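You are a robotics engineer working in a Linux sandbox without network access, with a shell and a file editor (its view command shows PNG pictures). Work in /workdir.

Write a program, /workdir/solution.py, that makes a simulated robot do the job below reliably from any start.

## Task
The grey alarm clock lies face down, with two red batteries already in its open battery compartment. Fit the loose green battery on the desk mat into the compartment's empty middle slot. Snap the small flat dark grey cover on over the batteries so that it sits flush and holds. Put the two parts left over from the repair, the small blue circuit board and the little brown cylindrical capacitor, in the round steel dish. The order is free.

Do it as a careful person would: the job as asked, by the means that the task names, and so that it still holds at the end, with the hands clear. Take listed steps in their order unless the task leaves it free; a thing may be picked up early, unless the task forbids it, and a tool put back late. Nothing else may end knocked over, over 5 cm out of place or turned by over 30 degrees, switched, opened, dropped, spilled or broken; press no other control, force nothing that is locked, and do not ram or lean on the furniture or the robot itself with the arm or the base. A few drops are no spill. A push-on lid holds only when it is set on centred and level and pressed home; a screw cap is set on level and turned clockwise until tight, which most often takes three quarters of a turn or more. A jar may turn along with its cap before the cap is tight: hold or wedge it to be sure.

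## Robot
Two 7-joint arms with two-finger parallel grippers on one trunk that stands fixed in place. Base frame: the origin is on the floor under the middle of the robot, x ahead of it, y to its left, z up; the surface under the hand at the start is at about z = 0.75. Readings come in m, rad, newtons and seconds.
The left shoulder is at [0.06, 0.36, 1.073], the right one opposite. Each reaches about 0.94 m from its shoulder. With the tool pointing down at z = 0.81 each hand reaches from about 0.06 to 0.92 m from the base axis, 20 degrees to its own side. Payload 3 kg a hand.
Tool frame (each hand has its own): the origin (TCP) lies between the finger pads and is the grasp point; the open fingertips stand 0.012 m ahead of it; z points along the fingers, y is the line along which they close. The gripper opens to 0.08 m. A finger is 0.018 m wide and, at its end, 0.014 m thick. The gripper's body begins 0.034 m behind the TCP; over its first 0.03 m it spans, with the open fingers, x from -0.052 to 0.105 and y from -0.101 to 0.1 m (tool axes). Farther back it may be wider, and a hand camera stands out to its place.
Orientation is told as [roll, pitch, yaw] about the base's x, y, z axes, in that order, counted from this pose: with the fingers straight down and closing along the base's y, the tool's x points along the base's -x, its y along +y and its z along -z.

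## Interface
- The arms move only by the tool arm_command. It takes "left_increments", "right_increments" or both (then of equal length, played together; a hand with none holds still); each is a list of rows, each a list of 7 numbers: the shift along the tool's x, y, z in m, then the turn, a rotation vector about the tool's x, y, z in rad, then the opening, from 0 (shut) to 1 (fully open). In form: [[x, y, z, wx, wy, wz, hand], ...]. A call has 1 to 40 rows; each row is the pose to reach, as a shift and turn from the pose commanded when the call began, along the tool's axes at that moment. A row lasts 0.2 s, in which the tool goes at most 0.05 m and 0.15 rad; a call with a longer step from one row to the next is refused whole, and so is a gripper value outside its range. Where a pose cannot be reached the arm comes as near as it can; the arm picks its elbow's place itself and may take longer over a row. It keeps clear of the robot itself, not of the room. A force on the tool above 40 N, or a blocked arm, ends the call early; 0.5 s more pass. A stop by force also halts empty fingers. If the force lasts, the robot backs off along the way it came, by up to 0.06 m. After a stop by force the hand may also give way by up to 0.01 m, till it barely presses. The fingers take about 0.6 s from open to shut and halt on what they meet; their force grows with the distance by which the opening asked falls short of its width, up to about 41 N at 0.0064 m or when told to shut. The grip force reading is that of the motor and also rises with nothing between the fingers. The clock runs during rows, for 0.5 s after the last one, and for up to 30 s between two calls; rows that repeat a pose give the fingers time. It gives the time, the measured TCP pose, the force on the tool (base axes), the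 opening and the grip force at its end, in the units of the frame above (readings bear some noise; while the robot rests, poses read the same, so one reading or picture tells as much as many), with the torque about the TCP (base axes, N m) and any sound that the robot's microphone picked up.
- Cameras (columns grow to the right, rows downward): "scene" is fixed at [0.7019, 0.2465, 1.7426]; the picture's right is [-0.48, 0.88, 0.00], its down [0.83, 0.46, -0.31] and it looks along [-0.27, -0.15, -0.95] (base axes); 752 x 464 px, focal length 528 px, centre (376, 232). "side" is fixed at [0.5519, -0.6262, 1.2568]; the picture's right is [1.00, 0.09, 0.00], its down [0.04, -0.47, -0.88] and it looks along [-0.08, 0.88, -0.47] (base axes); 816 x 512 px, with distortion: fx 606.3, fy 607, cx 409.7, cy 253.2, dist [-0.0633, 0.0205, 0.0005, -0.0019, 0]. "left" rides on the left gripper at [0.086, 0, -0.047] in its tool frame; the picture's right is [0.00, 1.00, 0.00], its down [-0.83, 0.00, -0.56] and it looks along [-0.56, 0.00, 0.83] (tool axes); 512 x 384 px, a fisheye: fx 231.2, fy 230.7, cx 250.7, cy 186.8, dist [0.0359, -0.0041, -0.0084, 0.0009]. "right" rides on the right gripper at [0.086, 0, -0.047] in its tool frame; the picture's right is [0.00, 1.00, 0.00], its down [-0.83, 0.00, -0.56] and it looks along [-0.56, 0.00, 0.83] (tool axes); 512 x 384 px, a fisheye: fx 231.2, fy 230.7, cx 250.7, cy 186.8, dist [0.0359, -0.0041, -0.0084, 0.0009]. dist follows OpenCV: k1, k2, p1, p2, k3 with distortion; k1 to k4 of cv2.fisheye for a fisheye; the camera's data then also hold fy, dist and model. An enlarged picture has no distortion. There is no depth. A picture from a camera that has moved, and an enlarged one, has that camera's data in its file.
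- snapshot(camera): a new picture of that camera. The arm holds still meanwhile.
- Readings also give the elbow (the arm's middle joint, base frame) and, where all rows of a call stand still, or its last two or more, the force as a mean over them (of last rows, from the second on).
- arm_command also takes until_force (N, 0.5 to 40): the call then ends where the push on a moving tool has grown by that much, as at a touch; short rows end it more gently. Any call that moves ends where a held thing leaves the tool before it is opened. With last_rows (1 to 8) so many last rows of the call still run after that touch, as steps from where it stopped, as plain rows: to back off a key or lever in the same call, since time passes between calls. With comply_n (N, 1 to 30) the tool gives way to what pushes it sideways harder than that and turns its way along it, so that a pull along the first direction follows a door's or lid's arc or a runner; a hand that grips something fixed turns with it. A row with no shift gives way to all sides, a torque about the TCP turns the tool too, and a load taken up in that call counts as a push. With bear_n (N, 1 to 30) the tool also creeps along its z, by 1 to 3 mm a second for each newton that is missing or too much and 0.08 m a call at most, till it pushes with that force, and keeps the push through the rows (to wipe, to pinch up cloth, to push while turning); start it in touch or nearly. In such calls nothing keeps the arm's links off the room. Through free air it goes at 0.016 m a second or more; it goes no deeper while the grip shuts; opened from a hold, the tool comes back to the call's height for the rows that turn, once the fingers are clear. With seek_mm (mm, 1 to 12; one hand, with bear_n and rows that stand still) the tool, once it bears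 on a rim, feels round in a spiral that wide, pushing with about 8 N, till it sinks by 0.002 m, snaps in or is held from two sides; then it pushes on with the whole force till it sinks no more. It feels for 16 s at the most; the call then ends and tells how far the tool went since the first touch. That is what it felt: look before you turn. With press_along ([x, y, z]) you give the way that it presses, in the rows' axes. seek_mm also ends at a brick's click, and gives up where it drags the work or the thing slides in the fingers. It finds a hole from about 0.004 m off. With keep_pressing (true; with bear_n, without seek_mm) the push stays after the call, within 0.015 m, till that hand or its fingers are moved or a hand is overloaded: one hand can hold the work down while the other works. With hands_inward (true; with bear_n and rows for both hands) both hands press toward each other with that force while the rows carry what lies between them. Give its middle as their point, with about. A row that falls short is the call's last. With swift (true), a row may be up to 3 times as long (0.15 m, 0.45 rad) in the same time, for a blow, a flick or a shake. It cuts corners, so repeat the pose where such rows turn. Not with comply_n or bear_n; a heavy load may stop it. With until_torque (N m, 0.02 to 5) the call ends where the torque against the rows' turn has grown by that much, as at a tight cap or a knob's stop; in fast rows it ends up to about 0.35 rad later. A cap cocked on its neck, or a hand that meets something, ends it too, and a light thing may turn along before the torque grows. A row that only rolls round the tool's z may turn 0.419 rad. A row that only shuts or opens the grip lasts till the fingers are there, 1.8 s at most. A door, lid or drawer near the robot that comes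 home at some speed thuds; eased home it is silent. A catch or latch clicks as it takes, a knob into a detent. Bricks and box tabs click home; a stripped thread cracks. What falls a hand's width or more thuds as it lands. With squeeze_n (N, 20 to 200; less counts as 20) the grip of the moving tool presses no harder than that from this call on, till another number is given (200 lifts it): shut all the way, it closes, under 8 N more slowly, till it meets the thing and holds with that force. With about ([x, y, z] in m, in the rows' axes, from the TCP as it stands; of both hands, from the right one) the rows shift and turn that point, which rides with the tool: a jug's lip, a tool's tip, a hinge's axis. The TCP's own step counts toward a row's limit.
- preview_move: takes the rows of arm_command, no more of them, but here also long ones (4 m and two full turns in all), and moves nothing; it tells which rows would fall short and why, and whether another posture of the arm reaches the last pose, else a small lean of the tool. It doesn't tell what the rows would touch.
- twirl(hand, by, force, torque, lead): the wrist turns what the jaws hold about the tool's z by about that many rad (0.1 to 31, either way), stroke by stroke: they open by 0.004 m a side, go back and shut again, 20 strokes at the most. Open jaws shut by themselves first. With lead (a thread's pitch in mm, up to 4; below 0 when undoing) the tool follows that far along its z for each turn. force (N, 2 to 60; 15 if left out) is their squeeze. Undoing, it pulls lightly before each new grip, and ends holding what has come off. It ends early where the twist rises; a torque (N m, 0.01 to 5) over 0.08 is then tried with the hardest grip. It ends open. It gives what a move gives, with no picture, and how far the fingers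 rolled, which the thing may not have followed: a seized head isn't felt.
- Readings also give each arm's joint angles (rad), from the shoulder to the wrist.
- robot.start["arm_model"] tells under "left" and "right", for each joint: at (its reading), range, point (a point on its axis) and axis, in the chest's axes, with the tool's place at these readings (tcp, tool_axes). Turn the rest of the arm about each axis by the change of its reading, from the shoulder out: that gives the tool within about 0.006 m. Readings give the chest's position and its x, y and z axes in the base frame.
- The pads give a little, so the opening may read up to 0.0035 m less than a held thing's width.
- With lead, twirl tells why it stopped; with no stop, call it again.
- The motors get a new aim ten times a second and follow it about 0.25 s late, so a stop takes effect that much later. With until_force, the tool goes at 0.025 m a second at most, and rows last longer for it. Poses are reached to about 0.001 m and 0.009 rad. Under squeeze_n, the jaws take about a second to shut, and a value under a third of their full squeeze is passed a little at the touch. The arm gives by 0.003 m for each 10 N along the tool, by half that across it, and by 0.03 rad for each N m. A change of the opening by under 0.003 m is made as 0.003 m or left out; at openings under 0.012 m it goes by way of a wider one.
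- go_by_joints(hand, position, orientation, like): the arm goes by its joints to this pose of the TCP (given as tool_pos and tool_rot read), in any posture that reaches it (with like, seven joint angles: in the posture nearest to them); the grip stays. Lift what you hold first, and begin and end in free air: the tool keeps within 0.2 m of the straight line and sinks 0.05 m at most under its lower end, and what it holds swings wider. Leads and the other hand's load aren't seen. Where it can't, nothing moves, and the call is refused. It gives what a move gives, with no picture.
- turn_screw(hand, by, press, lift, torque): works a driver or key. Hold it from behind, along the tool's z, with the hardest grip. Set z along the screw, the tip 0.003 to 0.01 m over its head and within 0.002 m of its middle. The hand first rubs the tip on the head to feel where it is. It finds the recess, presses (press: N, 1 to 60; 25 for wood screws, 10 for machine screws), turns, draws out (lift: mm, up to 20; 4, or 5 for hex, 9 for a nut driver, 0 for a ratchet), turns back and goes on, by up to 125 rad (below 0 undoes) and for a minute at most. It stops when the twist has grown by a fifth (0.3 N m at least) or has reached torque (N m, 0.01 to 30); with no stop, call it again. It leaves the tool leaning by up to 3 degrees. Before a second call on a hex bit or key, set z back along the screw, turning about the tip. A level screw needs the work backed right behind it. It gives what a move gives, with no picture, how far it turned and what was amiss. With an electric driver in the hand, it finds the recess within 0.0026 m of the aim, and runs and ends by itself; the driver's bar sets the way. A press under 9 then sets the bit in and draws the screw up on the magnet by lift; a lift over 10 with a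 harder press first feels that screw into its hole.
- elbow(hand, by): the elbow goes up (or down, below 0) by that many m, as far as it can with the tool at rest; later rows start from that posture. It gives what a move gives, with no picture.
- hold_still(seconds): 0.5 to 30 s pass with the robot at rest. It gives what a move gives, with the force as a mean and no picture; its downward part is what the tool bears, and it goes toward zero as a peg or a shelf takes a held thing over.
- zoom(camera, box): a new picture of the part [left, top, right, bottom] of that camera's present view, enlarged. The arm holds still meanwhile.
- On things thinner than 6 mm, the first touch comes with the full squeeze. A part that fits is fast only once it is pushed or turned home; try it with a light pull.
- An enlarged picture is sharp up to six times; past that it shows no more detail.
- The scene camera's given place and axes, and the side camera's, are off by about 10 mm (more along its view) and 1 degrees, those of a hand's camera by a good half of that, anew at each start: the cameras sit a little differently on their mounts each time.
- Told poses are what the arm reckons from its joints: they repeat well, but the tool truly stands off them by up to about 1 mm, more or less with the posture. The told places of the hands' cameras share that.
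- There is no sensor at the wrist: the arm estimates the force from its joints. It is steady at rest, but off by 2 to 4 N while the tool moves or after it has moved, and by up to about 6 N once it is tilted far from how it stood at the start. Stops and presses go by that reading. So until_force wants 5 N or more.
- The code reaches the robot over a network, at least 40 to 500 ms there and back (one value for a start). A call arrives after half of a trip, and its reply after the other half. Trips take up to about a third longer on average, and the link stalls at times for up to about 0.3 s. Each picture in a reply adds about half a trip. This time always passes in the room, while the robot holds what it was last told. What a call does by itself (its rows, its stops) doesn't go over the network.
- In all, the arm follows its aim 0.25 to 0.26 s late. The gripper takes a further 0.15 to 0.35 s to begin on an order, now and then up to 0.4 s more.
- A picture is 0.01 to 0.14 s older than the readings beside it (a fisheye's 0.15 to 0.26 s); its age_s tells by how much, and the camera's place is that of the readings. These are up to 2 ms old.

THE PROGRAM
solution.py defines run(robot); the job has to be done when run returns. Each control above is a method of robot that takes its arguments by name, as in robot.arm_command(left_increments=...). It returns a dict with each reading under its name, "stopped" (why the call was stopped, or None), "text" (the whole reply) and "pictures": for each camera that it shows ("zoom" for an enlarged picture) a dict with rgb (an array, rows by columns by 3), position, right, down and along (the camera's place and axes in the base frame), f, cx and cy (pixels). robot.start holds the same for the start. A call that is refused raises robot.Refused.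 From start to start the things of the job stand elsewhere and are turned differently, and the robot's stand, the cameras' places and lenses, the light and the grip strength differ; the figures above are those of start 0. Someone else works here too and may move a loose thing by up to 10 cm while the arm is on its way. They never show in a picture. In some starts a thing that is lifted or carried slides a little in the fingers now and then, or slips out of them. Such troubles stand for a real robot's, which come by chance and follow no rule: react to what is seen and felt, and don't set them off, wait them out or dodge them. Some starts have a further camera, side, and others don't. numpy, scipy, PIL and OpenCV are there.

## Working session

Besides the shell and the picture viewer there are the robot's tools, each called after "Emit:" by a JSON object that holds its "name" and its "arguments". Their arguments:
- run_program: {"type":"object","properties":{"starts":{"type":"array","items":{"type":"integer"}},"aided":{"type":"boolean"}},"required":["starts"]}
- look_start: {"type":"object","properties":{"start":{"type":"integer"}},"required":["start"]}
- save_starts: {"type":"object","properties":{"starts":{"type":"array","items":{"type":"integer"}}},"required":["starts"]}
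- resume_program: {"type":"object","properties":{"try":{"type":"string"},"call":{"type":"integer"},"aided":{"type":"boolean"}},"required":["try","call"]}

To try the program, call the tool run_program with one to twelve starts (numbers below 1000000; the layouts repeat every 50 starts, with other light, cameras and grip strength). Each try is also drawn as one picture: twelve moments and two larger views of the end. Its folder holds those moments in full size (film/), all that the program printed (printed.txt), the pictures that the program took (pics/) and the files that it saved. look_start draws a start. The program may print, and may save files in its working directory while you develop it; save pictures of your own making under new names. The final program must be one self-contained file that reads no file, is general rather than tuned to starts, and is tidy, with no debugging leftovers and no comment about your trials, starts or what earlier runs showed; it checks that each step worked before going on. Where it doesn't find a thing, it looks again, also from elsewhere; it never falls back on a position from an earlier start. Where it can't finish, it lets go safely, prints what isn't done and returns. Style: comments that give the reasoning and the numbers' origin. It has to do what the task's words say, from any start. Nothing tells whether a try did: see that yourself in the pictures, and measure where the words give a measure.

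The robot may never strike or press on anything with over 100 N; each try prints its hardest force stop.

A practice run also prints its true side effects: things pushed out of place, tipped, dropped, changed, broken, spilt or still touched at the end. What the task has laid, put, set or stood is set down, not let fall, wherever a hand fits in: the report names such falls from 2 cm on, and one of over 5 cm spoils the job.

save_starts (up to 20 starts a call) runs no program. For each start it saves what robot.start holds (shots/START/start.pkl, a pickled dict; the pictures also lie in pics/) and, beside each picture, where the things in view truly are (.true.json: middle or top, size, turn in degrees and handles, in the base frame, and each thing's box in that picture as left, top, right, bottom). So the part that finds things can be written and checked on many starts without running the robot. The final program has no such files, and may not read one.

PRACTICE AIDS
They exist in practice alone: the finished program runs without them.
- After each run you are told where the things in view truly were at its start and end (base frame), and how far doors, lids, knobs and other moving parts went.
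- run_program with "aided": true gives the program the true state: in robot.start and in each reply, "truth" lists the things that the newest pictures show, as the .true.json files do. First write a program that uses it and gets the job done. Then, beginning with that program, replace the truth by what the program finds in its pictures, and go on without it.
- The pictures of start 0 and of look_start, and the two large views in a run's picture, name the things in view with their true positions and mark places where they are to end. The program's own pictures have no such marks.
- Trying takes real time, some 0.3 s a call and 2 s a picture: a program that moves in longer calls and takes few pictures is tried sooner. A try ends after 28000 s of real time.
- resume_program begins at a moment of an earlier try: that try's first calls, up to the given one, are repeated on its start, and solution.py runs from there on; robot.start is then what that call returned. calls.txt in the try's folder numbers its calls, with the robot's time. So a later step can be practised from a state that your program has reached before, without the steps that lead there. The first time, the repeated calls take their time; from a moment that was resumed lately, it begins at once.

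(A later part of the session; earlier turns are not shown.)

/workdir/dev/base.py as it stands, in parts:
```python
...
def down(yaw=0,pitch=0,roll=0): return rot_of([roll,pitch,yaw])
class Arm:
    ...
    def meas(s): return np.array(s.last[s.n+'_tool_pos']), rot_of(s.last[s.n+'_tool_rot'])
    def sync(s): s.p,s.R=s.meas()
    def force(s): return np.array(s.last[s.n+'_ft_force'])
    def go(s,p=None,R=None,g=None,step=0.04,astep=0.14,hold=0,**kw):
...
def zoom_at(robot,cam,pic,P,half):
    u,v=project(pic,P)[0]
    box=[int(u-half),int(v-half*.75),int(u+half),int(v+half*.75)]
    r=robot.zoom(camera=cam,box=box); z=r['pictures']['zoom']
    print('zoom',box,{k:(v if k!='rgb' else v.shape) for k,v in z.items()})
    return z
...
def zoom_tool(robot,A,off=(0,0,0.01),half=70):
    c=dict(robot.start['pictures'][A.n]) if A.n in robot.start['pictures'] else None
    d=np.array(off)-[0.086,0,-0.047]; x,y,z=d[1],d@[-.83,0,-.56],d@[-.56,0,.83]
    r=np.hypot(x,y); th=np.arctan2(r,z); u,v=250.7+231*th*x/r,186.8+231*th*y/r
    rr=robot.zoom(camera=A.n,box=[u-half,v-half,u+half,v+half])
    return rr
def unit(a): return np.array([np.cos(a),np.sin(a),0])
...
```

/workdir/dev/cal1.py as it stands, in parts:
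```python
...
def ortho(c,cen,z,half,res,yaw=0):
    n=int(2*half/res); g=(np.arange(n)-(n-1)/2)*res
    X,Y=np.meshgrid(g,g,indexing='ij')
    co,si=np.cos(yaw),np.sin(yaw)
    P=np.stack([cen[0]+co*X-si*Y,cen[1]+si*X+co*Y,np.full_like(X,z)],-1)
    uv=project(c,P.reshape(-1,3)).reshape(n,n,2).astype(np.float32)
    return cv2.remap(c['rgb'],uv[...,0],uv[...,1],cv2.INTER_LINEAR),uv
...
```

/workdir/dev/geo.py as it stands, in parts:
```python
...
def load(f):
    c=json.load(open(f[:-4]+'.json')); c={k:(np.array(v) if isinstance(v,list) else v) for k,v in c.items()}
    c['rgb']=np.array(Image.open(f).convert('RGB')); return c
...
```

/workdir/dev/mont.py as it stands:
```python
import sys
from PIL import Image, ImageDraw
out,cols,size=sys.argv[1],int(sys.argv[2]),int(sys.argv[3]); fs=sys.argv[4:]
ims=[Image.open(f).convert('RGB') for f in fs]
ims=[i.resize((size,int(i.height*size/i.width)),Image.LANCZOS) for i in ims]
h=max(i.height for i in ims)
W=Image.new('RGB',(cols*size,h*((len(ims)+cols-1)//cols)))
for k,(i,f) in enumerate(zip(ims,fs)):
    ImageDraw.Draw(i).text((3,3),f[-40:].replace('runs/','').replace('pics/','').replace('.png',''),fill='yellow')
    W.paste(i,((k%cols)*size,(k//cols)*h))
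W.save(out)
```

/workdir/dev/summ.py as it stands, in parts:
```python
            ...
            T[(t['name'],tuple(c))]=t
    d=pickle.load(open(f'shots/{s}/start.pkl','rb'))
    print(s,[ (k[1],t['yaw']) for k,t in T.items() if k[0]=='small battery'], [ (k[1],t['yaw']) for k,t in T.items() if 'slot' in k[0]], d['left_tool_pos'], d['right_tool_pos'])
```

Emit:
{"name": "resume_program", "arguments": {"try": "runs/015_start0", "call": 128, "aided": true}}

```text
start 0: the program ran to its end; ended at 166 s after 12 calls; force stops 0; side effects: clock cover is still touched; picture: runs/016_start0/film.png
truly, at the start (base frame, m): small battery middle [0.48, 0.022, 0.758], turned 84.0 degrees; centre clock battery slot top [0.603, 0.275, 0.779], turned -95.0 degrees; alarm clock middle [0.605, 0.296, 0.772], turned -95.0 degrees; salvaged circuit board middle [0.534, -0.113, 0.757], turned 132.0 degrees; steel parts dish middle [0.702, -0.04, 0.774], turned -86.0 degrees; capacitor middle [0.453, 0.037, 0.759], turned -89.0 degrees; test lead plug middle [0.486, 0.34, 0.787], turned -5.0 degrees; range dial middle [0.481, 0.375, 0.783], turned to 135.0 degrees (shut 0.0, open 270.0); test lead plug middle [0.485, 0.326, 0.787], turned -5.0 degrees; space key middle [0.667, 0.375, 0.782], slid to -0.0 (shut 0.0, open 0.004); alt key middle [0.669, 0.447, 0.782], slid to -0.0 (shut 0.0, open 0.004); v key middle [0.687, 0.396, 0.782], slid to -0.0 (shut 0.0, open 0.004); c key middle [0.688, 0.415, 0.782], slid to -0.0 (shut 0.0, open 0.004); sys key middle [0.67, 0.47, 0.782], slid to -0.0 (shut 0.0, open 0.004); menu mouse button middle [0.585, 0.094, 0.775], slid to -0.0 (shut 0.0, open 0.001); b key middle [0.686, 0.377, 0.782], slid to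 -0.0 (shut 0.0, open 0.004)
truly, at the end (base frame, m): small battery middle [0.609, 0.274, 0.784], turned -94.0 degrees; centre clock battery slot top [0.609, 0.275, 0.779], turned -94.0 degrees; alarm clock middle [0.61, 0.295, 0.772], turned -94.0 degrees; salvaged circuit board middle [0.534, -0.113, 0.757], turned 132.0 degrees; steel parts dish middle [0.702, -0.04, 0.774], turned -86.0 degrees; capacitor middle [0.707, -0.034, 0.773], turned -135.0 degrees; battery cover middle [0.609, 0.275, 0.794], turned -95.0 degrees; small battery middle [0.597, 0.276, 0.784], turned -94.0 degrees; small battery middle [0.619, 0.274, 0.784], turned -94.0 degrees; centre battery spring middle [0.61, 0.299, 0.784], slid to 0.0011 (shut 0.0, open 0.003); near battery spring middle [0.595, 0.251, 0.784], slid to 0.0011 (shut 0.0, open 0.003); rear battery spring middle [0.618, 0.25, 0.784], slid to 0.0011 (shut 0.0, open 0.003); ribbon cable middle [0.571, 0.295, 0.777], its own corners [[0.567, 0.305, 0.762], [0.566, 0.288, 0.762], [0.582, 0.286, 0.787], [0.583, 0.303, 0.787]], 58% lying open; contour desk mat middle [0.6, 0.25, 0.751], turned -90.0 degrees; fn key middle [0.664, 0.28, 0.782], slid to -0.0 (shut 0.0, open 0.004); menu key middle [0.664, 0.256, 0.782], slid to -0.0 (shut 0.0, open 0.004)
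truly, parts that move: range dial turns from 0 (shut) to 270 (open) degrees: 135 at the start, 135 to 135 on the way, 135 at the end; space key slides from 0 (shut) to 4 (open) mm: -0 at the start, -0 to -0 on the way, -0 at the end; alt key slides from 0 (shut) to 4 (open) mm: -0 at the start, -0 to -0 on the way, -0 at the end; v key slides from 0 (shut) to 4 (open) mm: -0 at the start, -0 to -0 on the way, -0 at the end; c key slides from 0 (shut) to 4 (open) mm: -0 at the start, -0 to -0 on the way, -0 at the end; sys key slides from 0 (shut) to 4 (open) mm: -0 at the start, -0 to -0 on the way, -0 at the end; menu mouse button slides from 0 (shut) to 1 (open) mm: -0 at the start, -0 to -0 on the way, -0 at the end; b key slides from 0 (shut) to 4 (open) mm: -0 at the start, -0 to -0 on the way, -0 at the end
.9119]
right_tool_rot: [0.0, -0.588, 0.962]
right_ft_force: [0.2, 0.0, 1.3]
right_mean force: [0.26, 0.08, 1.32]
right_ft_torque: [-0.17, 0.03, 0.11]
right_width: 0.0244
right_gripper_force: 0.0
right_joint angles: [0.595, 0.436, 0.239, 2.19, 0.007, -0.056, -0.187]
right_elbow: [0.2199, -0.2281, 1.3249]
left joints allow a turn about the tool's z of: [4.363, -2.269]
chest position: [-0.0, -0.0002, 1.0729]
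chest axes: [[1.0, 0.0, 0.0001], [0.0, 1.0, 0.0], [-0.0001, 0.0, 1.0]]
[]
2 [0.6049 0.2749 0.8071] [-3.9  0.9  6.8] [([0.606, 0.275, 0.795], -95.0, [0.793, 0.797])] [] None
[]
3 [0.6051 0.2748 0.807 ] [-5.4  1.2 11.1] [([0.607, 0.275, 0.795], -95.0, [0.793, 0.797])] [] None
[]
4 [0.6051 0.2748 0.807 ] [-3.4  0.6 12.5] [([0.607, 0.275, 0.795], -95.0, [0.793, 0.797])] [] None
[]
5 [0.6056 0.275  0.8069] [-4.7  0.9 16.8] [([0.607, 0.275, 0.795], -95.0, [0.793, 0.797])] [] None
[]
6 [0.6058 0.275  0.8068] [-5.6  1.1 19. ] [([0.607, 0.275, 0.795], -95.0, [0.793, 0.797])] [] None
[]
7 [0.606  0.2749 0.8068] [-6.4  1.2 21.3] [([0.607, 0.275, 0.795], -95.0, [0.793, 0.797])] [] None
[]
8 [0.6059 0.275  0.8056] [-10.1   0.5  24.2] [([0.607, 0.275, 0.794], -95.0, [0.792, 0.796])] ['heard'] None
['heard: snap']
9 [0.6062 0.275  0.8056] [-9.8  0.5 25.9] [([0.608, 0.275, 0.794], -95.0, [0.792, 0.796])] [] None
[]
10 [0.6066 0.2748 0.8056] [-11.3   0.8  30.2] [([0.608, 0.275, 0.794], -95.0, [0.792, 0.796])] [] None
[]
11 [0.6069 0.2747 0.8056] [-10.1   1.8  31.9] [([0.608, 0.275, 0.794], -95.0, [0.792, 0.796])] [] None
[]
12 [0.6073 0.2747 0.8053] [-10.4   0.5  35.5] [([0.609, 0.275, 0.794], -95.0, [0.792, 0.796])] [] None
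t: 165.8
left_tool_pos: [0.6073, 0.2747, 0.8053]
left_tool_rot: [0.0, -0.007, -0.091]
left_ft_force: [-10.4, 0.5, 35.5]
left_mean force: [-10.63, 0.6, 35.61]
left_ft_torque: [0.13, -0.23, 0.05]
left_width: 0.0
left_gripper_force: 0.8
left_joint angles: [0.052, 0.476, 0.094, 2.197, -0.096, 0.466, 0.131]
left_elbow: [0.277, 0.3411, 1.3159]
right_tool_pos: [0.4999, 0.1269, 0.9124]
right_tool_rot: [0.0, -0.59, 0.963]
right_ft_force: [0.3, 0.1, 1.2]
right_mean force: [0.27, 0.09, 1.29]
right_ft_torque: [-0.17, 0.04, 0.11]
right_width: 0.0244
right_gripper_force: 0.0
right_joint angles: [0.595, 0.436, 0.239, 2.19, 0.007, -0.056, -0.187]
right_elbow: [0.22, -0.2281, 1.3249]
left joints allow a turn about the tool's z of: [4.363, -1.047]
chest position: [-0.0008, -0.0004, 1.073]
chest axes: [[1.0, 0.0, 0.0009], [0.0, 1.0, 0.0003], [-0.0009, -0.0003, 1.0]]
[]
```

```bash
cd /workdir; for f in e5 e6 e7 e9; do echo "== $f"; sed -n '3,$p' dev/$f.py | cut -c1-170 | grep -v "print(tag" ; done; head -42 runs/014_start0/calls.txt | tail -22; grep -l heard runs/*/printed.txt
```

```text
== e5
    s=np.array([0.6024,0.2753,0.]); a=unit(d(84.7))
    Mt=np.array([0.0337,0,0.0083])
    def pose(Ma,Mz,th):
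        R=down(d(-95.3),pitch=-d(th)); return s+a*Ma/1000+Z*Mz-R@Mt,R
    def fine(p,R):
        L.go(p,R,step=0.01)
        for i in range(2):
            L.sync(); L.go(p,R); L.rep('fine'); print('   err',np.round((L.meas()[0]-p)*1000,2))
    # observer
    R=down(d(55),pitch=d(28-55.9)); cam=s+Z*0.79-(R@np.array([-0.56,0,0.83]))*0.3
    Rr.go(cam-R@np.array([0.086,0,-0.047]),R); Rr.rep('obs')
    def obs(): 
        r=robot.zoom(camera='right',box=[250-42,187-42,250+42,187+42]); tell(r,'small battery','spring')
    fine(*pose(18,0.800,20)); zoom_tool(robot,L); obs()
    L.go(*pose(18,0.7865,20),step=0.004); L.rep('down'); zoom_tool(robot,L); obs()
    L.go(*pose(21,0.7865,20),step=0.001); L.rep('to spring'); zoom_tool(robot,L); obs()
    L.go(g=0.0135/0.08,hold=3); L.rep('open'); zoom_tool(robot,L); obs()
    L.go(L.p+Z*0.03,step=0.01); obs()
    R=down(d(-95.3),pitch=d(90-55.9)); cam=s+Z*0.79-(R@np.array([-0.56,0,0.83]))*0.13
    L.go(cam-R@np.array([0.086,0,-0.047]),R); r=robot.zoom(camera='left',box=[250-60,187-60,250+60,187+60]); tell(r,'small battery','spring')
== e6
    s=np.array([0.6016,0.2740,0.]); a=unit(d(84))
    R=down(d(-96))
    def fine(p,R):
        L.go(p,R,step=0.01)
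        L.sync(); L.go(p,R); L.rep('fine'); print('   err',np.round((L.meas()[0]-p)*1000,2))
    def obs(): 
        r=robot.zoom(camera='right',box=[250-42,187-42,250+42,187+42]); tell(r,'small battery','spring')
    def st(tag):
        p=L.meas()[0]; T={t['name']+str(round(t['centre'][0]-0.602,2)+0):t for t in L.last['truth'] if 'centre' in t}
    obs()
    L.go(s+a*(-0.039)+Z*0.83,R,g=0)
    fine(s+a*(-0.039)+Z*(0.7935+0.012),R); obs()
    for k in np.arange(-27,-18.4,1):
        L.go(s+a*(k/1000-0.009)+Z*(0.7935+0.012),hold=2); st(k)
    obs()
    L.go(L.p+Z*0.03,step=0.01); obs()
    R=down(d(-95.3),pitch=d(90-55.9)); cam=s+Z*0.79-(R@np.array([-0.56,0,0.83]))*0.13
    L.go(cam-R@np.array([0.086,0,-0.047]),R); r=robot.zoom(camera='left',box=[250-60,187-60,250+60,187+60]); tell(r,'small battery','spring')
== e7
    s=np.array([0.6016,0.2740,0.]); a=unit(d(84))
    R=down(d(-96))
    def fine(p,R):
        L.go(p,R,step=0.01)
        L.sync(); L.go(p,R)
    def obs(): 
        r=robot.zoom(camera='right',box=[250-42,187-42,250+42,187+42])
    def st(tag):
        p=L.meas()[0]; T=[t for t in L.last['truth'] if 'centre' in t]
        F=L.force()
    obs()
    L.go(s+a*(-0.021)+Z*0.83,R,g=0)
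    fine(s+a*(-0.021)+Z*(0.802+0.012),R); st('over')
    for z in (0.800,0.799,0.798,0.797,0.796):
        L.go(s+a*(-0.021)+Z*(z+0.012),hold=2); st(z)
    obs()
    for k in np.arange(-20,-11,1):
        L.go(s+a*(k/1000)+Z*(z+0.012),hold=2); st(k)
    obs()
    L.go(L.p+Z*0.03,step=0.01); obs()
    R=down(d(-95.3),pitch=d(90-55.9)); cam=s+Z*0.79-(R@np.array([-0.56,0,0.83]))*0.13
    L.go(cam-R@np.array([0.086,0,-0.047]),R); r=robot.zoom(camera='left',box=[250-60,187-60,250+60,187+60]); tell(r,'small battery','spring')
== e9
    s=np.array([0.6024,0.2753,0.]); a=unit(d(84.7))
    Mt=np.array([0.0337,0,0.0083])
    def pose(Ma,Mz,th):
        R=down(d(-95.3),pitch=-d(th)); return s+a*Ma/1000+Z*Mz-R@Mt,R
    def fine(p,R):
        L.go(p,R,step=0.01); L.sync(); L.go(p,R)
    def st(tag):
        p=L.meas()[0]; T=[t for t in L.last['truth'] if 'centre' in t]
        F=L.force()
    def obs(): robot.zoom(camera='right',box=[250-42,187-42,250+42,187+42])
    # pinch
    def pp(w,z2,roll):  # finger 2 inner tip edge at a=37
        R=down(d(-5.3),roll=-roll); return s+a*0.037+Z*z2-R@np.array([0,w/2,0.012]),R
    fine(*pp(0.066,0.80,0.04)); zoom_tool(robot,L,half=100)
    L.go(*pp(0.066,0.787,0.04),step=0.003,hold=1); st('press'); zoom_tool(robot,L,half=100)
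    for w in (0.062,0.0585,0.055):
        L.go(*pp(w,0.787,0.04),g=w/0.08,hold=3); st(w)
    zoom_tool(robot,L,half=100)
    L.go(*pp(w,0.787,0.0),hold=2); st('roll'); zoom_tool(robot,L,half=100)
    L.go(*pp(0.060,0.787,0.0),g=0.06/0.08,hold=3); st('open'); zoom_tool(robot,L,half=100)
    L.go(L.p+Z*0.03,step=0.01); obs()
    R=down(d(-5.3),pitch=d(90-55.9)); cam=s+Z*0.79-(R@np.array([-0.56,0,0.83]))*0.13
    L.go(cam-R@np.array([0.086,0,-0.047]),R); r=robot.zoom(camera='left',box=[250-60,187-60,250+60,187+60]); st('look')
21 36.4 s arm_command
22 36.5 s zoom
23 39.8 s arm_command
24 41.0 s arm_command
25 41.9 s arm_command
26 42.0 s zoom
27 43.2 s arm_command
28 43.4 s zoom
29 44.8 s arm_command
30 44.9 s zoom
31 46.4 s arm_command
32 49.7 s arm_command
33 49.8 s zoom
34 51.9 s arm_command
35 52.7 s arm_command
36 53.6 s arm_command
37 53.7 s zoom
38 55.6 s arm_command
39 55.7 s zoom
40 57.2 s arm_command
41 58.6 s arm_command
42 60.0 s arm_command
runs/016_start0/printed.txt
```

View /workdir/start0/pics/000_side.png

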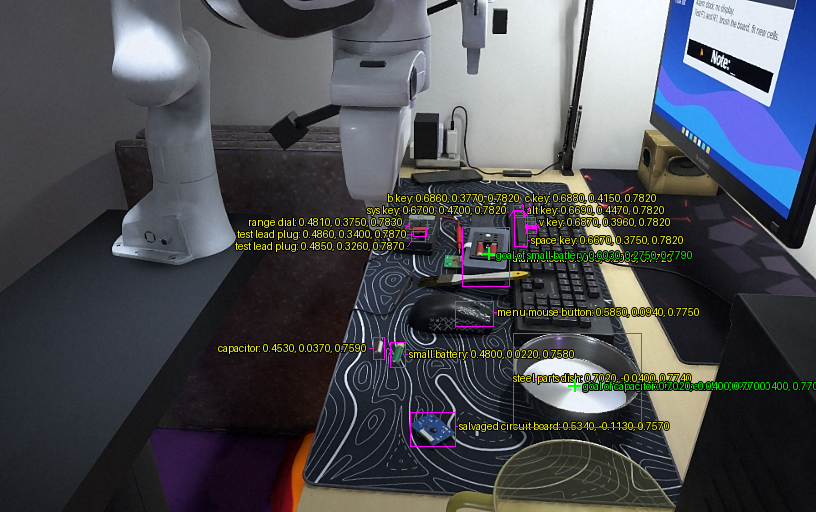

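```bash
cd /workdir; head -22 runs/014_start0/calls.txt; cat > dev/e14.py <<'E'
def run(robot):
    L=Arm(robot,'left'); Rr=Arm(robot,'right'); d=np.radians
    s=np.array([0.6024,0.2753,0.]); a=unit(d(84.7))
    def fine(p,R):
        L.go(p,R,step=0.01); L.sync(); L.go(p,R)
    def st(tag):
        p=L.meas()[0]; T=[t for t in L.last['truth'] if 'centre' in t]
        F=L.force()
        print(tag,'a %.1f z %.1f w %.1f'%((p-s)@a*1000,p[2]*1000-12,L.last['left_width']*1000),'Fa %.1f Fz %.1f gf %.1f'%(F@a,F[2],L.last['left_gripper_force']),[(t['centre'],t.get('now',t.get('foot_top_z'))) for t in T if t['name'] in('centre battery spring',) or (t['name']=='small battery' and abs(t['centre'][0]-0.602)<0.005)],L.last['stopped'],L.last.get('heard'))
    def top():
        R=down(d(-5.3),pitch=d(90-55.9)); cam=s+Z*0.79-(R@np.array([-0.56,0,0.83]))*0.13
        L.go(cam-R@np.array([0.086,0,-0.047]),R); r=robot.zoom(camera='left',box=[250-60,187-60,250+60,187+60]); st('look')
    print(L.meas(),L.g)
    b=np.array([0.480,0.022,0.758])-unit(d(84))*0.011
    L.go(L.p+Z*0.02,g=0.3)
    L.go([b[0],b[1],0.785],down(d(84))); fine([b[0],b[1],0.767],down(d(84)))
    L.go(g=0,squeeze_n=40); st('grip')
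    L.go(L.p+Z*0.07); zoom_tool(robot,L)
    L.go(s+a*0.011+Z*0.84,down(d(-95.3)))
    R=down(d(55),pitch=d(28-55.9)); cam=s+Z*0.79-(R@np.array([-0.56,0,0.83]))*0.3
    Rr.go(cam-R@np.array([0.086,0,-0.047]),R)
    def obs(): robot.zoom(camera='right',box=[250-42,187-42,250+42,187+42])
    Pt=np.array([-0.0332,0,0.0083])
    def pose(Ma,Mz,th):
        R=down(d(-95.3),pitch=d(th)); return s+a*Ma/1000+Z*Mz-R@Pt,R
    fine(*pose(-20.5,0.800,20)); obs(); st('over')
    L.go(*pose(-20.5,0.7865,20),step=0.004); st('down'); obs()
    L.go(g=0.0125/0.08,hold=3); st('open'); obs()
    L.go(L.p+Z*0.03,step=0.01); top()
    R=down(d(-5.3))
    L.go(s+a*0.009+Z*0.825,R,g=0); fine(s+a*0.009+Z*0.815,R)
    for z in (0.799,0.797,0.795,0.793,0.791,0.789,0.787,0.785,0.783):
        L.go(s+a*0.009+Z*(z+0.012),hold=2); st(z)
    obs()
    L.go(L.p+Z*0.03); top()
E
cat dev/base.py dev/e14.py > solution.py
```

```text
1 3.0 s arm_command
2 4.8 s arm_command
3 6.0 s arm_command
4 7.0 s arm_command
5 9.2 s arm_command
6 10.2 s arm_command
7 11.4 s arm_command
8 12.7 s arm_command
9 14.1 s arm_command
10 16.9 s arm_command
11 20.7 s arm_command
12 23.6 s arm_command
13 24.8 s arm_command
14 26.8 s arm_command
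15 28.4 s arm_command
16 28.5 s zoom
17 29.8 s arm_command
18 29.9 s zoom
19 31.0 s arm_command
20 31.1 s zoom
21 36.4 s arm_command
22 36.5 s zoom
```

Emit:
{"name": "resume_program", "arguments": {"try": "runs/014_start0", "call": 13, "aided": true}}

```text
start 0: the program ran to its end; ended at 69 s after 35 calls; force stops 0; side effects: none; picture: runs/017_start0/film.png
truly, at the start (base frame, m): small battery middle [0.48, 0.022, 0.758], turned 84.0 degrees; centre clock battery slot top [0.603, 0.275, 0.779], turned -95.0 degrees; alarm clock middle [0.605, 0.296, 0.772], turned -95.0 degrees; salvaged circuit board middle [0.534, -0.113, 0.757], turned 132.0 degrees; steel parts dish middle [0.702, -0.04, 0.774], turned -86.0 degrees; capacitor middle [0.453, 0.037, 0.759], turned -89.0 degrees; test lead plug middle [0.486, 0.34, 0.787], turned -5.0 degrees; range dial middle [0.481, 0.375, 0.783], turned to 135.0 degrees (shut 0.0, open 270.0); test lead plug middle [0.485, 0.326, 0.787], turned -5.0 degrees; space key middle [0.667, 0.375, 0.782], slid to -0.0 (shut 0.0, open 0.004); alt key middle [0.669, 0.447, 0.782], slid to -0.0 (shut 0.0, open 0.004); v key middle [0.687, 0.396, 0.782], slid to -0.0 (shut 0.0, open 0.004); c key middle [0.688, 0.415, 0.782], slid to -0.0 (shut 0.0, open 0.004); sys key middle [0.67, 0.47, 0.782], slid to -0.0 (shut 0.0, open 0.004); menu mouse button middle [0.585, 0.094, 0.775], slid to -0.0 (shut 0.0, open 0.001); b key middle [0.686, 0.377, 0.782], slid to -0.0 (shut 0.0, open 0.004)
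truly, at the end (base frame, m): small battery middle [0.6, 0.275, 0.788], turned -96.0 degrees; centre clock battery slot top [0.601, 0.275, 0.779], turned -96.0 degrees; alarm clock middle [0.603, 0.296, 0.772], turned -96.0 degrees; salvaged circuit board middle [0.534, -0.113, 0.757], turned 132.0 degrees; steel parts dish middle [0.702, -0.04, 0.774], turned -86.0 degrees; capacitor middle [0.706, -0.034, 0.773], turned -135.0 degrees; fn key middle [0.664, 0.28, 0.782], slid to -0.0 (shut 0.0, open 0.004); menu key middle [0.663, 0.256, 0.782], slid to -0.0 (shut 0.0, open 0.004); small battery middle [0.612, 0.275, 0.785], turned -95.0 degrees; second alt key middle [0.665, 0.304, 0.782], slid to -0.0 (shut 0.0, open 0.004); slash key middle [0.683, 0.282, 0.782], slid to -0.0 (shut 0.0, open 0.004); rear battery spring middle [0.61, 0.25, 0.784], slid to 0.0011 (shut 0.0, open 0.003); second ctrl key middle [0.663, 0.232, 0.782], slid to -0.0 (shut 0.0, open 0.004); second shift key middle [0.682, 0.246, 0.782], slid to -0.0 (shut 0.0, open 0.004); period key middle [0.684, 0.301, 0.782], slid to -0.0 (shut 0.0, open 0.004); centre battery spring middle [0.603, 0.299, 0.784], slid to -0.0 (shut 0.0, open 0.003)
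truly, parts that move: range dial turns from 0 (shut) to 270 (open) degrees: 135 at the start, 135 to 135 on the way, 135 at the end; space key slides from 0 (shut) to 4 (open) mm: -0 at the start, -0 to -0 on the way, -0 at the end; alt key slides from 0 (shut) to 4 (open) mm: -0 at the start, -0 to -0 on the way, -0 at the end; v key slides from 0 (shut) to 4 (open) mm: -0 at the start, -0 to -0 on the way, -0 at the end; c key slides from 0 (shut) to 4 (open) mm: -0 at the start, -0 to -0 on the way, -0 at the end; sys key slides from 0 (shut) to 4 (open) mm: -0 at the start, -0 to -0 on the way, -0 at the end; menu mouse button slides from 0 (shut) to 1 (open) mm: -0 at the start, -0 to -0 on the way, -0 at the end; b key slides from 0 (shut) to 4 (open) mm: -0 at the start, -0 to -0 on the way, -0 at the end
(array([0.481 , 0.0335, 0.7753]), array([[-0.10659338, -0.99430091, -0.00188201],
       [-0.99430219,  0.10659123,  0.00120749],
       [-0.001     ,  0.002     , -0.9999975 ]])) 0.30125
grip a -274.9 z 754.9 w 9.0 Fa 0.3 Fz -0.8 gf 40.7 [] None None
over a 7.0 z 807.4 w 9.0 Fa -0.7 Fz 0.2 gf 41.2 [([0.603, 0.274, 0.806], [0.792, 0.821])] None None
down a 7.3 z 794.5 w 9.0 Fa 2.5 Fz 2.0 gf 41.6 [([0.603, 0.275, 0.793], [0.779, 0.808]), ([0.605, 0.299, 0.784], -0.0)] None None
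open a 7.1 z 794.5 w 13.2 Fa 2.2 Fz 3.0 gf 1.4 [([0.601, 0.275, 0.788], [0.777, 0.8]), ([0.603, 0.299, 0.784], -0.0)] None None
look a -0.3 z 820.9 w 12.9 Fa 0.2 Fz -1.3 gf 0.0 [([0.601, 0.275, 0.788], [0.777, 0.8]), ([0.603, 0.299, 0.784], -0.0)] None None
0.799 a 9.1 z 799.1 w 0.0 Fa 1.9 Fz -1.4 gf 31.8 [([0.601, 0.275, 0.788], [0.777, 0.8]), ([0.603, 0.299, 0.784], -0.0)] None None
0.797 a 8.8 z 798.1 w 0.0 Fa 0.7 Fz 1.9 gf 31.5 [([0.601, 0.275, 0.788], [0.777, 0.8]), ([0.603, 0.299, 0.784], -0.0)] None None
0.795 a 8.6 z 798.2 w 0.0 Fa 0.4 Fz 5.6 gf 31.6 [([0.601, 0.275, 0.788], [0.777, 0.8]), ([0.603, 0.299, 0.784], -0.0)] None None
0.793 a 8.6 z 798.2 w 0.0 Fa 0.4 Fz 9.2 gf 31.8 [([0.601, 0.275, 0.788], [0.777, 0.8]), ([0.603, 0.299, 0.784], -0.0)] None None
0.791 a 8.5 z 798.1 w 0.0 Fa 1.2 Fz 13.8 gf 32.0 [([0.601, 0.275, 0.788], [0.777, 0.8]), ([0.603, 0.298, 0.784], -0.0)] None None
0.789 a 8.6 z 797.9 w 0.0 Fa 1.8 Fz 18.1 gf 31.6 [([0.601, 0.275, 0.788], [0.777, 0.8]), ([0.603, 0.298, 0.784], -0.0)] None None
0.787 a 8.4 z 797.6 w 0.0 Fa 0.0 Fz 22.3 gf 31.5 [([0.602, 0.275, 0.788], [0.777, 0.8]), ([0.603, 0.298, 0.784], 0.0)] None None
0.785 a 8.6 z 797.7 w 0.0 Fa -0.5 Fz 24.6 gf 32.2 [([0.602, 0.275, 0.788], [0.777, 0.8]), ([0.603, 0.298, 0.784], 0.0)] None None
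0.783 a 8.7 z 797.6 w 0.0 Fa -0.9 Fz 28.5 gf 31.8 [([0.601, 0.275, 0.788], [0.777, 0.8]), ([0.603, 0.299, 0.784], 0.0001)] None None
look a -0.1 z 820.5 w 0.0 Fa -0.3 Fz 0.6 gf 31.3 [([0.6, 0.275, 0.788], [0.777, 0.8]), ([0.603, 0.299, 0.784], -0.0)] None None
```

```bash
cd /workdir; cat runs/017_start0/printed.txt | cut -c1-260; python dev/mont.py tmp/a.png 4 400 $(ls runs/017_start0/pics/*zoom.png)
```

```text
(array([0.481 , 0.0335, 0.7753]), array([[-0.10659338, -0.99430091, -0.00188201],
       [-0.99430219,  0.10659123,  0.00120749],
       [-0.001     ,  0.002     , -0.9999975 ]])) 0.30125
grip a -274.9 z 754.9 w 9.0 Fa 0.3 Fz -0.8 gf 40.7 [] None None
over a 7.0 z 807.4 w 9.0 Fa -0.7 Fz 0.2 gf 41.2 [([0.603, 0.274, 0.806], [0.792, 0.821])] None None
down a 7.3 z 794.5 w 9.0 Fa 2.5 Fz 2.0 gf 41.6 [([0.603, 0.275, 0.793], [0.779, 0.808]), ([0.605, 0.299, 0.784], -0.0)] None None
open a 7.1 z 794.5 w 13.2 Fa 2.2 Fz 3.0 gf 1.4 [([0.601, 0.275, 0.788], [0.777, 0.8]), ([0.603, 0.299, 0.784], -0.0)] None None
look a -0.3 z 820.9 w 12.9 Fa 0.2 Fz -1.3 gf 0.0 [([0.601, 0.275, 0.788], [0.777, 0.8]), ([0.603, 0.299, 0.784], -0.0)] None None
0.799 a 9.1 z 799.1 w 0.0 Fa 1.9 Fz -1.4 gf 31.8 [([0.601, 0.275, 0.788], [0.777, 0.8]), ([0.603, 0.299, 0.784], -0.0)] None None
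0.797 a 8.8 z 798.1 w 0.0 Fa 0.7 Fz 1.9 gf 31.5 [([0.601, 0.275, 0.788], [0.777, 0.8]), ([0.603, 0.299, 0.784], -0.0)] None None
0.795 a 8.6 z 798.2 w 0.0 Fa 0.4 Fz 5.6 gf 31.6 [([0.601, 0.275, 0.788], [0.777, 0.8]), ([0.603, 0.299, 0.784], -0.0)] None None
0.793 a 8.6 z 798.2 w 0.0 Fa 0.4 Fz 9.2 gf 31.8 [([0.601, 0.275, 0.788], [0.777, 0.8]), ([0.603, 0.299, 0.784], -0.0)] None None
0.791 a 8.5 z 798.1 w 0.0 Fa 1.2 Fz 13.8 gf 32.0 [([0.601, 0.275, 0.788], [0.777, 0.8]), ([0.603, 0.298, 0.784], -0.0)] None None
0.789 a 8.6 z 797.9 w 0.0 Fa 1.8 Fz 18.1 gf 31.6 [([0.601, 0.275, 0.788], [0.777, 0.8]), ([0.603, 0.298, 0.784], -0.0)] None None
0.787 a 8.4 z 797.6 w 0.0 Fa 0.0 Fz 22.3 gf 31.5 [([0.602, 0.275, 0.788], [0.777, 0.8]), ([0.603, 0.298, 0.784], 0.0)] None None
0.785 a 8.6 z 797.7 w 0.0 Fa -0.5 Fz 24.6 gf 32.2 [([0.602, 0.275, 0.788], [0.777, 0.8]), ([0.603, 0.298, 0.784], 0.0)] None None
0.783 a 8.7 z 797.6 w 0.0 Fa -0.9 Fz 28.5 gf 31.8 [([0.601, 0.275, 0.788], [0.777, 0.8]), ([0.603, 0.299, 0.784], 0.0001)] None None
look a -0.1 z 820.5 w 0.0 Fa -0.3 Fz 0.6 gf 31.3 [([0.6, 0.275, 0.788], [0.777, 0.8]), ([0.603, 0.299, 0.784], -0.0)] None None
```

View /workdir/tmp/a.png

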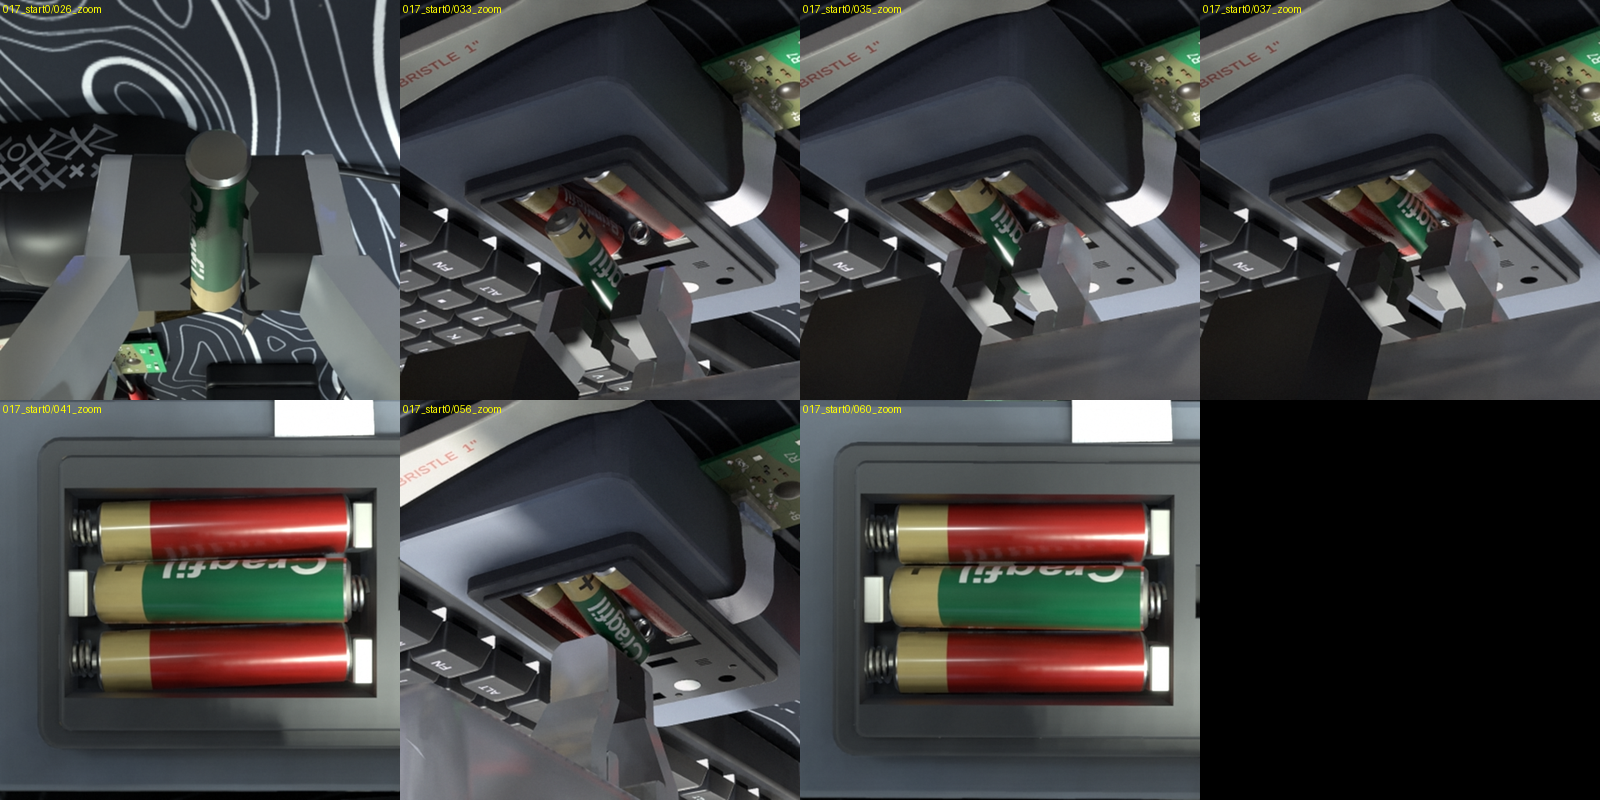

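```bash
cd /workdir; cat > dev/map.py <<'E'
import sys; sys.path.insert(0,'dev')
from geo import *
ims=[]
for s in map(int,sys.argv[1:]):
    st=pickle.load(open(f'shots/{s}/start.pkl','rb'))
    c={k:(np.array(v) if isinstance(v,list) else v) for k,v in st['pictures']['scene'].items()}
    im,_=ortho(c,[0.65,0.1],0.755,0.6,0.0015)
    im=np.ascontiguousarray(im)
    for x in np.arange(0.1,1.25,0.1):
        p=int((x-0.05)/0.0015); cv2.line(im,(0,p),(10,p),(255,255,0)); cv2.putText(im,'%.1f'%x,(12,p+4),0,.4,(255,255,0))
    for y in np.arange(-0.4,0.7,0.1):
        p=int((y+0.5)/0.0015); cv2.line(im,(p,0),(p,10),(255,255,0)); cv2.putText(im,'%.1f'%y,(p-10,24),0,.4,(255,255,0))
    ims.append(im)
Image.fromarray(np.vstack([np.hstack(ims[i:i+2]) for i in range(0,len(ims),2)])).save('tmp/a.png')
E
python dev/map.py 0 3 7 12
```

```text
(no output)
```

View /workdir/tmp/a.png

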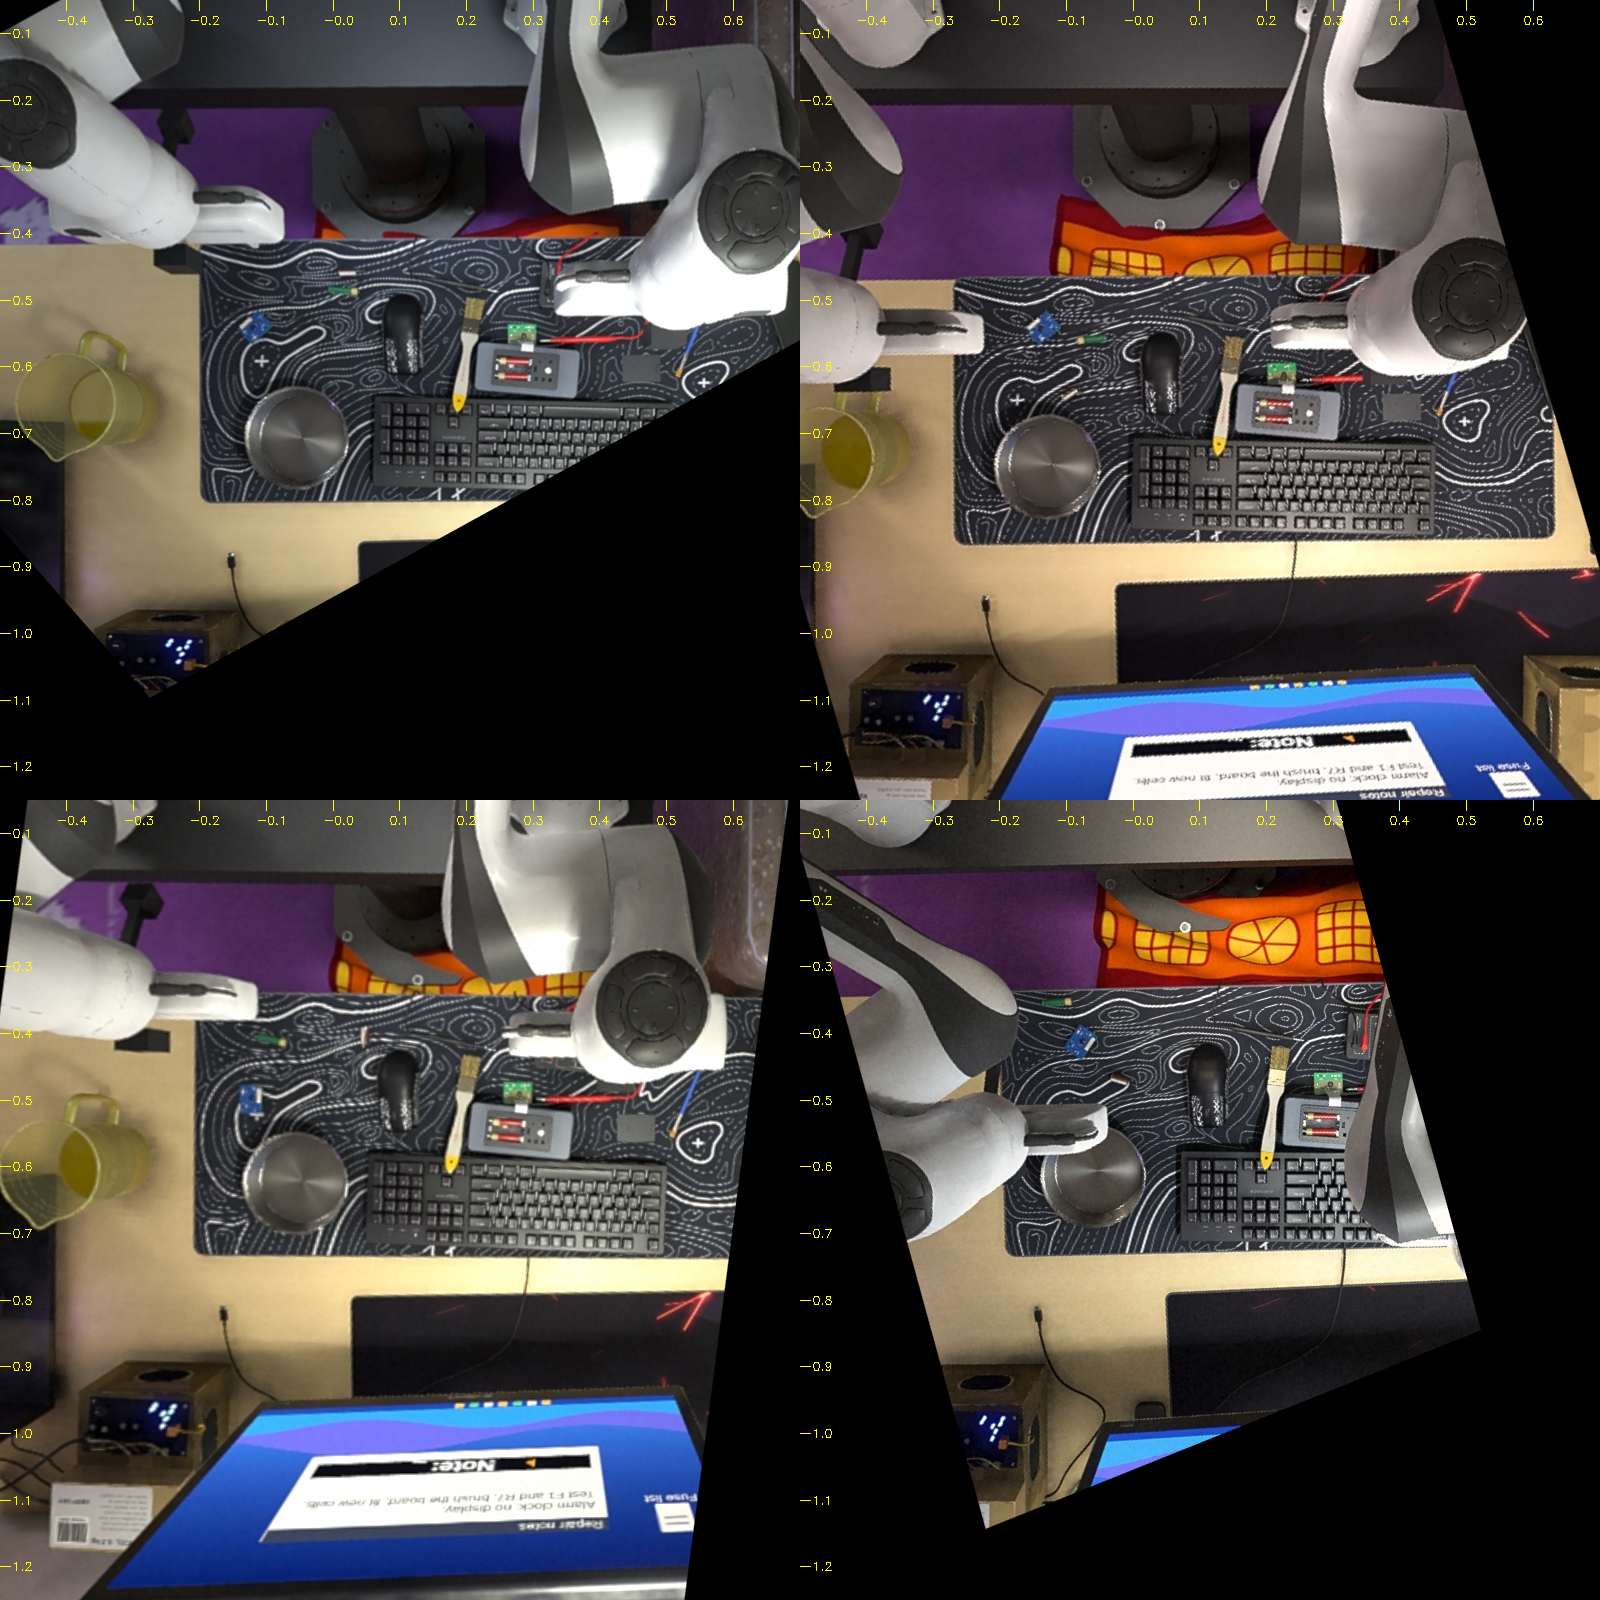

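```bash
cd /workdir; cat dev/e1.py | head -60; cat dev/summ.py; python - <<'E'
import pickle,numpy as np
P=[]
for s in range(50):
    st=pickle.load(open(f'shots/{s}/start.pkl','rb'))
    P.append(list(st['left_tool_pos'])+list(st['right_tool_pos'])+list(st['left_tool_rot'])+list(st['right_tool_rot']))
P=np.array(P); print(P.min(0),P.max(0))
st=pickle.load(open(f'shots/0/start.pkl','rb'))
print(st.keys()); print(st['arm_model']['left']); print({k:v for k,v in st['pictures']['left'].items() if k!='rgb'})
E
```

```text
def run(robot):
    print(type(robot.start['truth']), str(robot.start['truth'])[:600])
    L=Arm(robot,'left'); Rr=Arm(robot,'right')
    slot=np.array(truth(robot,'centre clock battery slot')[0]['top'])
    r=L.go(slot+[0.0,0,0.075],down(0)); L.rep(); print(r['text']); print(r.keys(), r['pictures'].keys())
    pic=robot.snapshot(camera='left')['pictures']['left']
    zoom_at(robot,'left',pic,slot,80)
    # camera straight above
    L.go(slot+[0.04,0,0.08],down(0,pitch=0.45)); L.rep()
    pic=robot.snapshot(camera='left')['pictures']['left']
    zoom_at(robot,'left',pic,slot,80)
    cov=slot+[-0.005,0.19,-0.024]
    L.go(cov+[0,0,0.10],down(0)); L.go(cov+[0,0,0.06],down(0)); L.rep()
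    pic=robot.snapshot(camera='left')['pictures']['left']
    zoom_at(robot,'left',pic,cov,110)
    for n in ['small battery','capacitor','salvaged circuit board']:
        t=[t for t in truth(robot,n) if t['centre'][2]<0.77][0]; c=np.array(t['centre'])
        Rr.go(c+[0,0,0.075],down(0)); Rr.rep()
        pic=robot.snapshot(camera='right')['pictures']['right']
        zoom_at(robot,'right',pic,c,60)
import json,glob,pickle,os
for s in range(50):
    T={}
    for f in glob.glob(f'shots/{s}/pics/*.true.json'):
        for t in json.load(open(f))['things']:
            c=t.get('centre',t.get('top'))
            T[(t['name'],tuple(c))]=t
    d=pickle.load(open(f'shots/{s}/start.pkl','rb'))
    print(s,[ (k[1],t['yaw']) for k,t in T.items() if k[0]=='small battery'], [ (k[1],t['yaw']) for k,t in T.items() if 'slot' in k[0]], d['left_tool_pos'], d['right_tool_pos'])
[ 0.4114  0.1956  1.0086  0.4066 -0.2962  1.0081 -0.002  -0.004  -0.005
 -0.002  -0.004  -0.004 ] [ 0.6443  0.4077  1.1159  0.6756 -0.0452  1.1134  0.002   0.002   0.002
  0.      0.002   0.002 ]
dict_keys(['stopped', 'text', 't', 'left_tool_pos', 'left_tool_rot', 'left_ft_force', 'left_ft_torque', 'left_width', 'left_gripper_force', 'left_joint angles', 'left_elbow', 'right_tool_pos', 'right_tool_rot', 'right_ft_force', 'right_ft_torque', 'right_width', 'right_gripper_force', 'right_joint angles', 'right_elbow', 'chest position', 'chest axes', 'pictures', 'arm_model'])
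{'at': [-0.12357, -0.111, 0.02897, 2.19283, 0.00349, 1.05994, -0.09704], 'range': [[-2.86234, 2.86234], [-1.72788, 1.72788], [-2.86234, 2.86234], [0.10472, 3.03687], [-2.86234, 2.86234], [-0.57596, 3.12414], [-3.64774, 2.07694]], 'point': [[0.06, 0.36, 0.0], [0.06, 0.36, 0.0], [0.0253, 0.3557, 0.3141], [0.1069, 0.3634, 0.3232], [0.4805, 0.3993, 0.2073], [0.4805, 0.3993, 0.2073], [0.568, 0.4078, 0.1003]], 'axis': [[0.0, 0.0, -1.0], [-0.1233, 0.9924, 0.0], [0.1099, 0.0137, -0.9939], [-0.0947, 0.9955, 0.0032], [-0.8681, -0.0841, 0.4892], [-0.0964, 0.9953, 0.0001], [0.0004, -0.0001, 1.0]], 'slides': [False, False, False, False, False, False, False], 'tcp': [0.568, 0.4078, 0.0003], 'tool_axes': [[-1.0, 0.0004, 0.0004], [0.0004, 1.0, 0.0001], [-0.0004, 0.0001, -1.0]]}
{'position': array([0.482 , 0.4077, 1.1209]), 'right': array([ 3.2e-03,  1.0e+00, -5.0e-04]), 'down': array([ 0.8275, -0.0024,  0.5615]), 'along': array([ 0.5615, -0.0022, -0.8275]), 'f': 231.2, 'cx': 250.7, 'cy': 186.8, 'fy': 230.7, 'dist': array([ 0.0359, -0.0041, -0.0084,  0.0009]), 'model': 'fisheye', 'age_s': 0.193}
```

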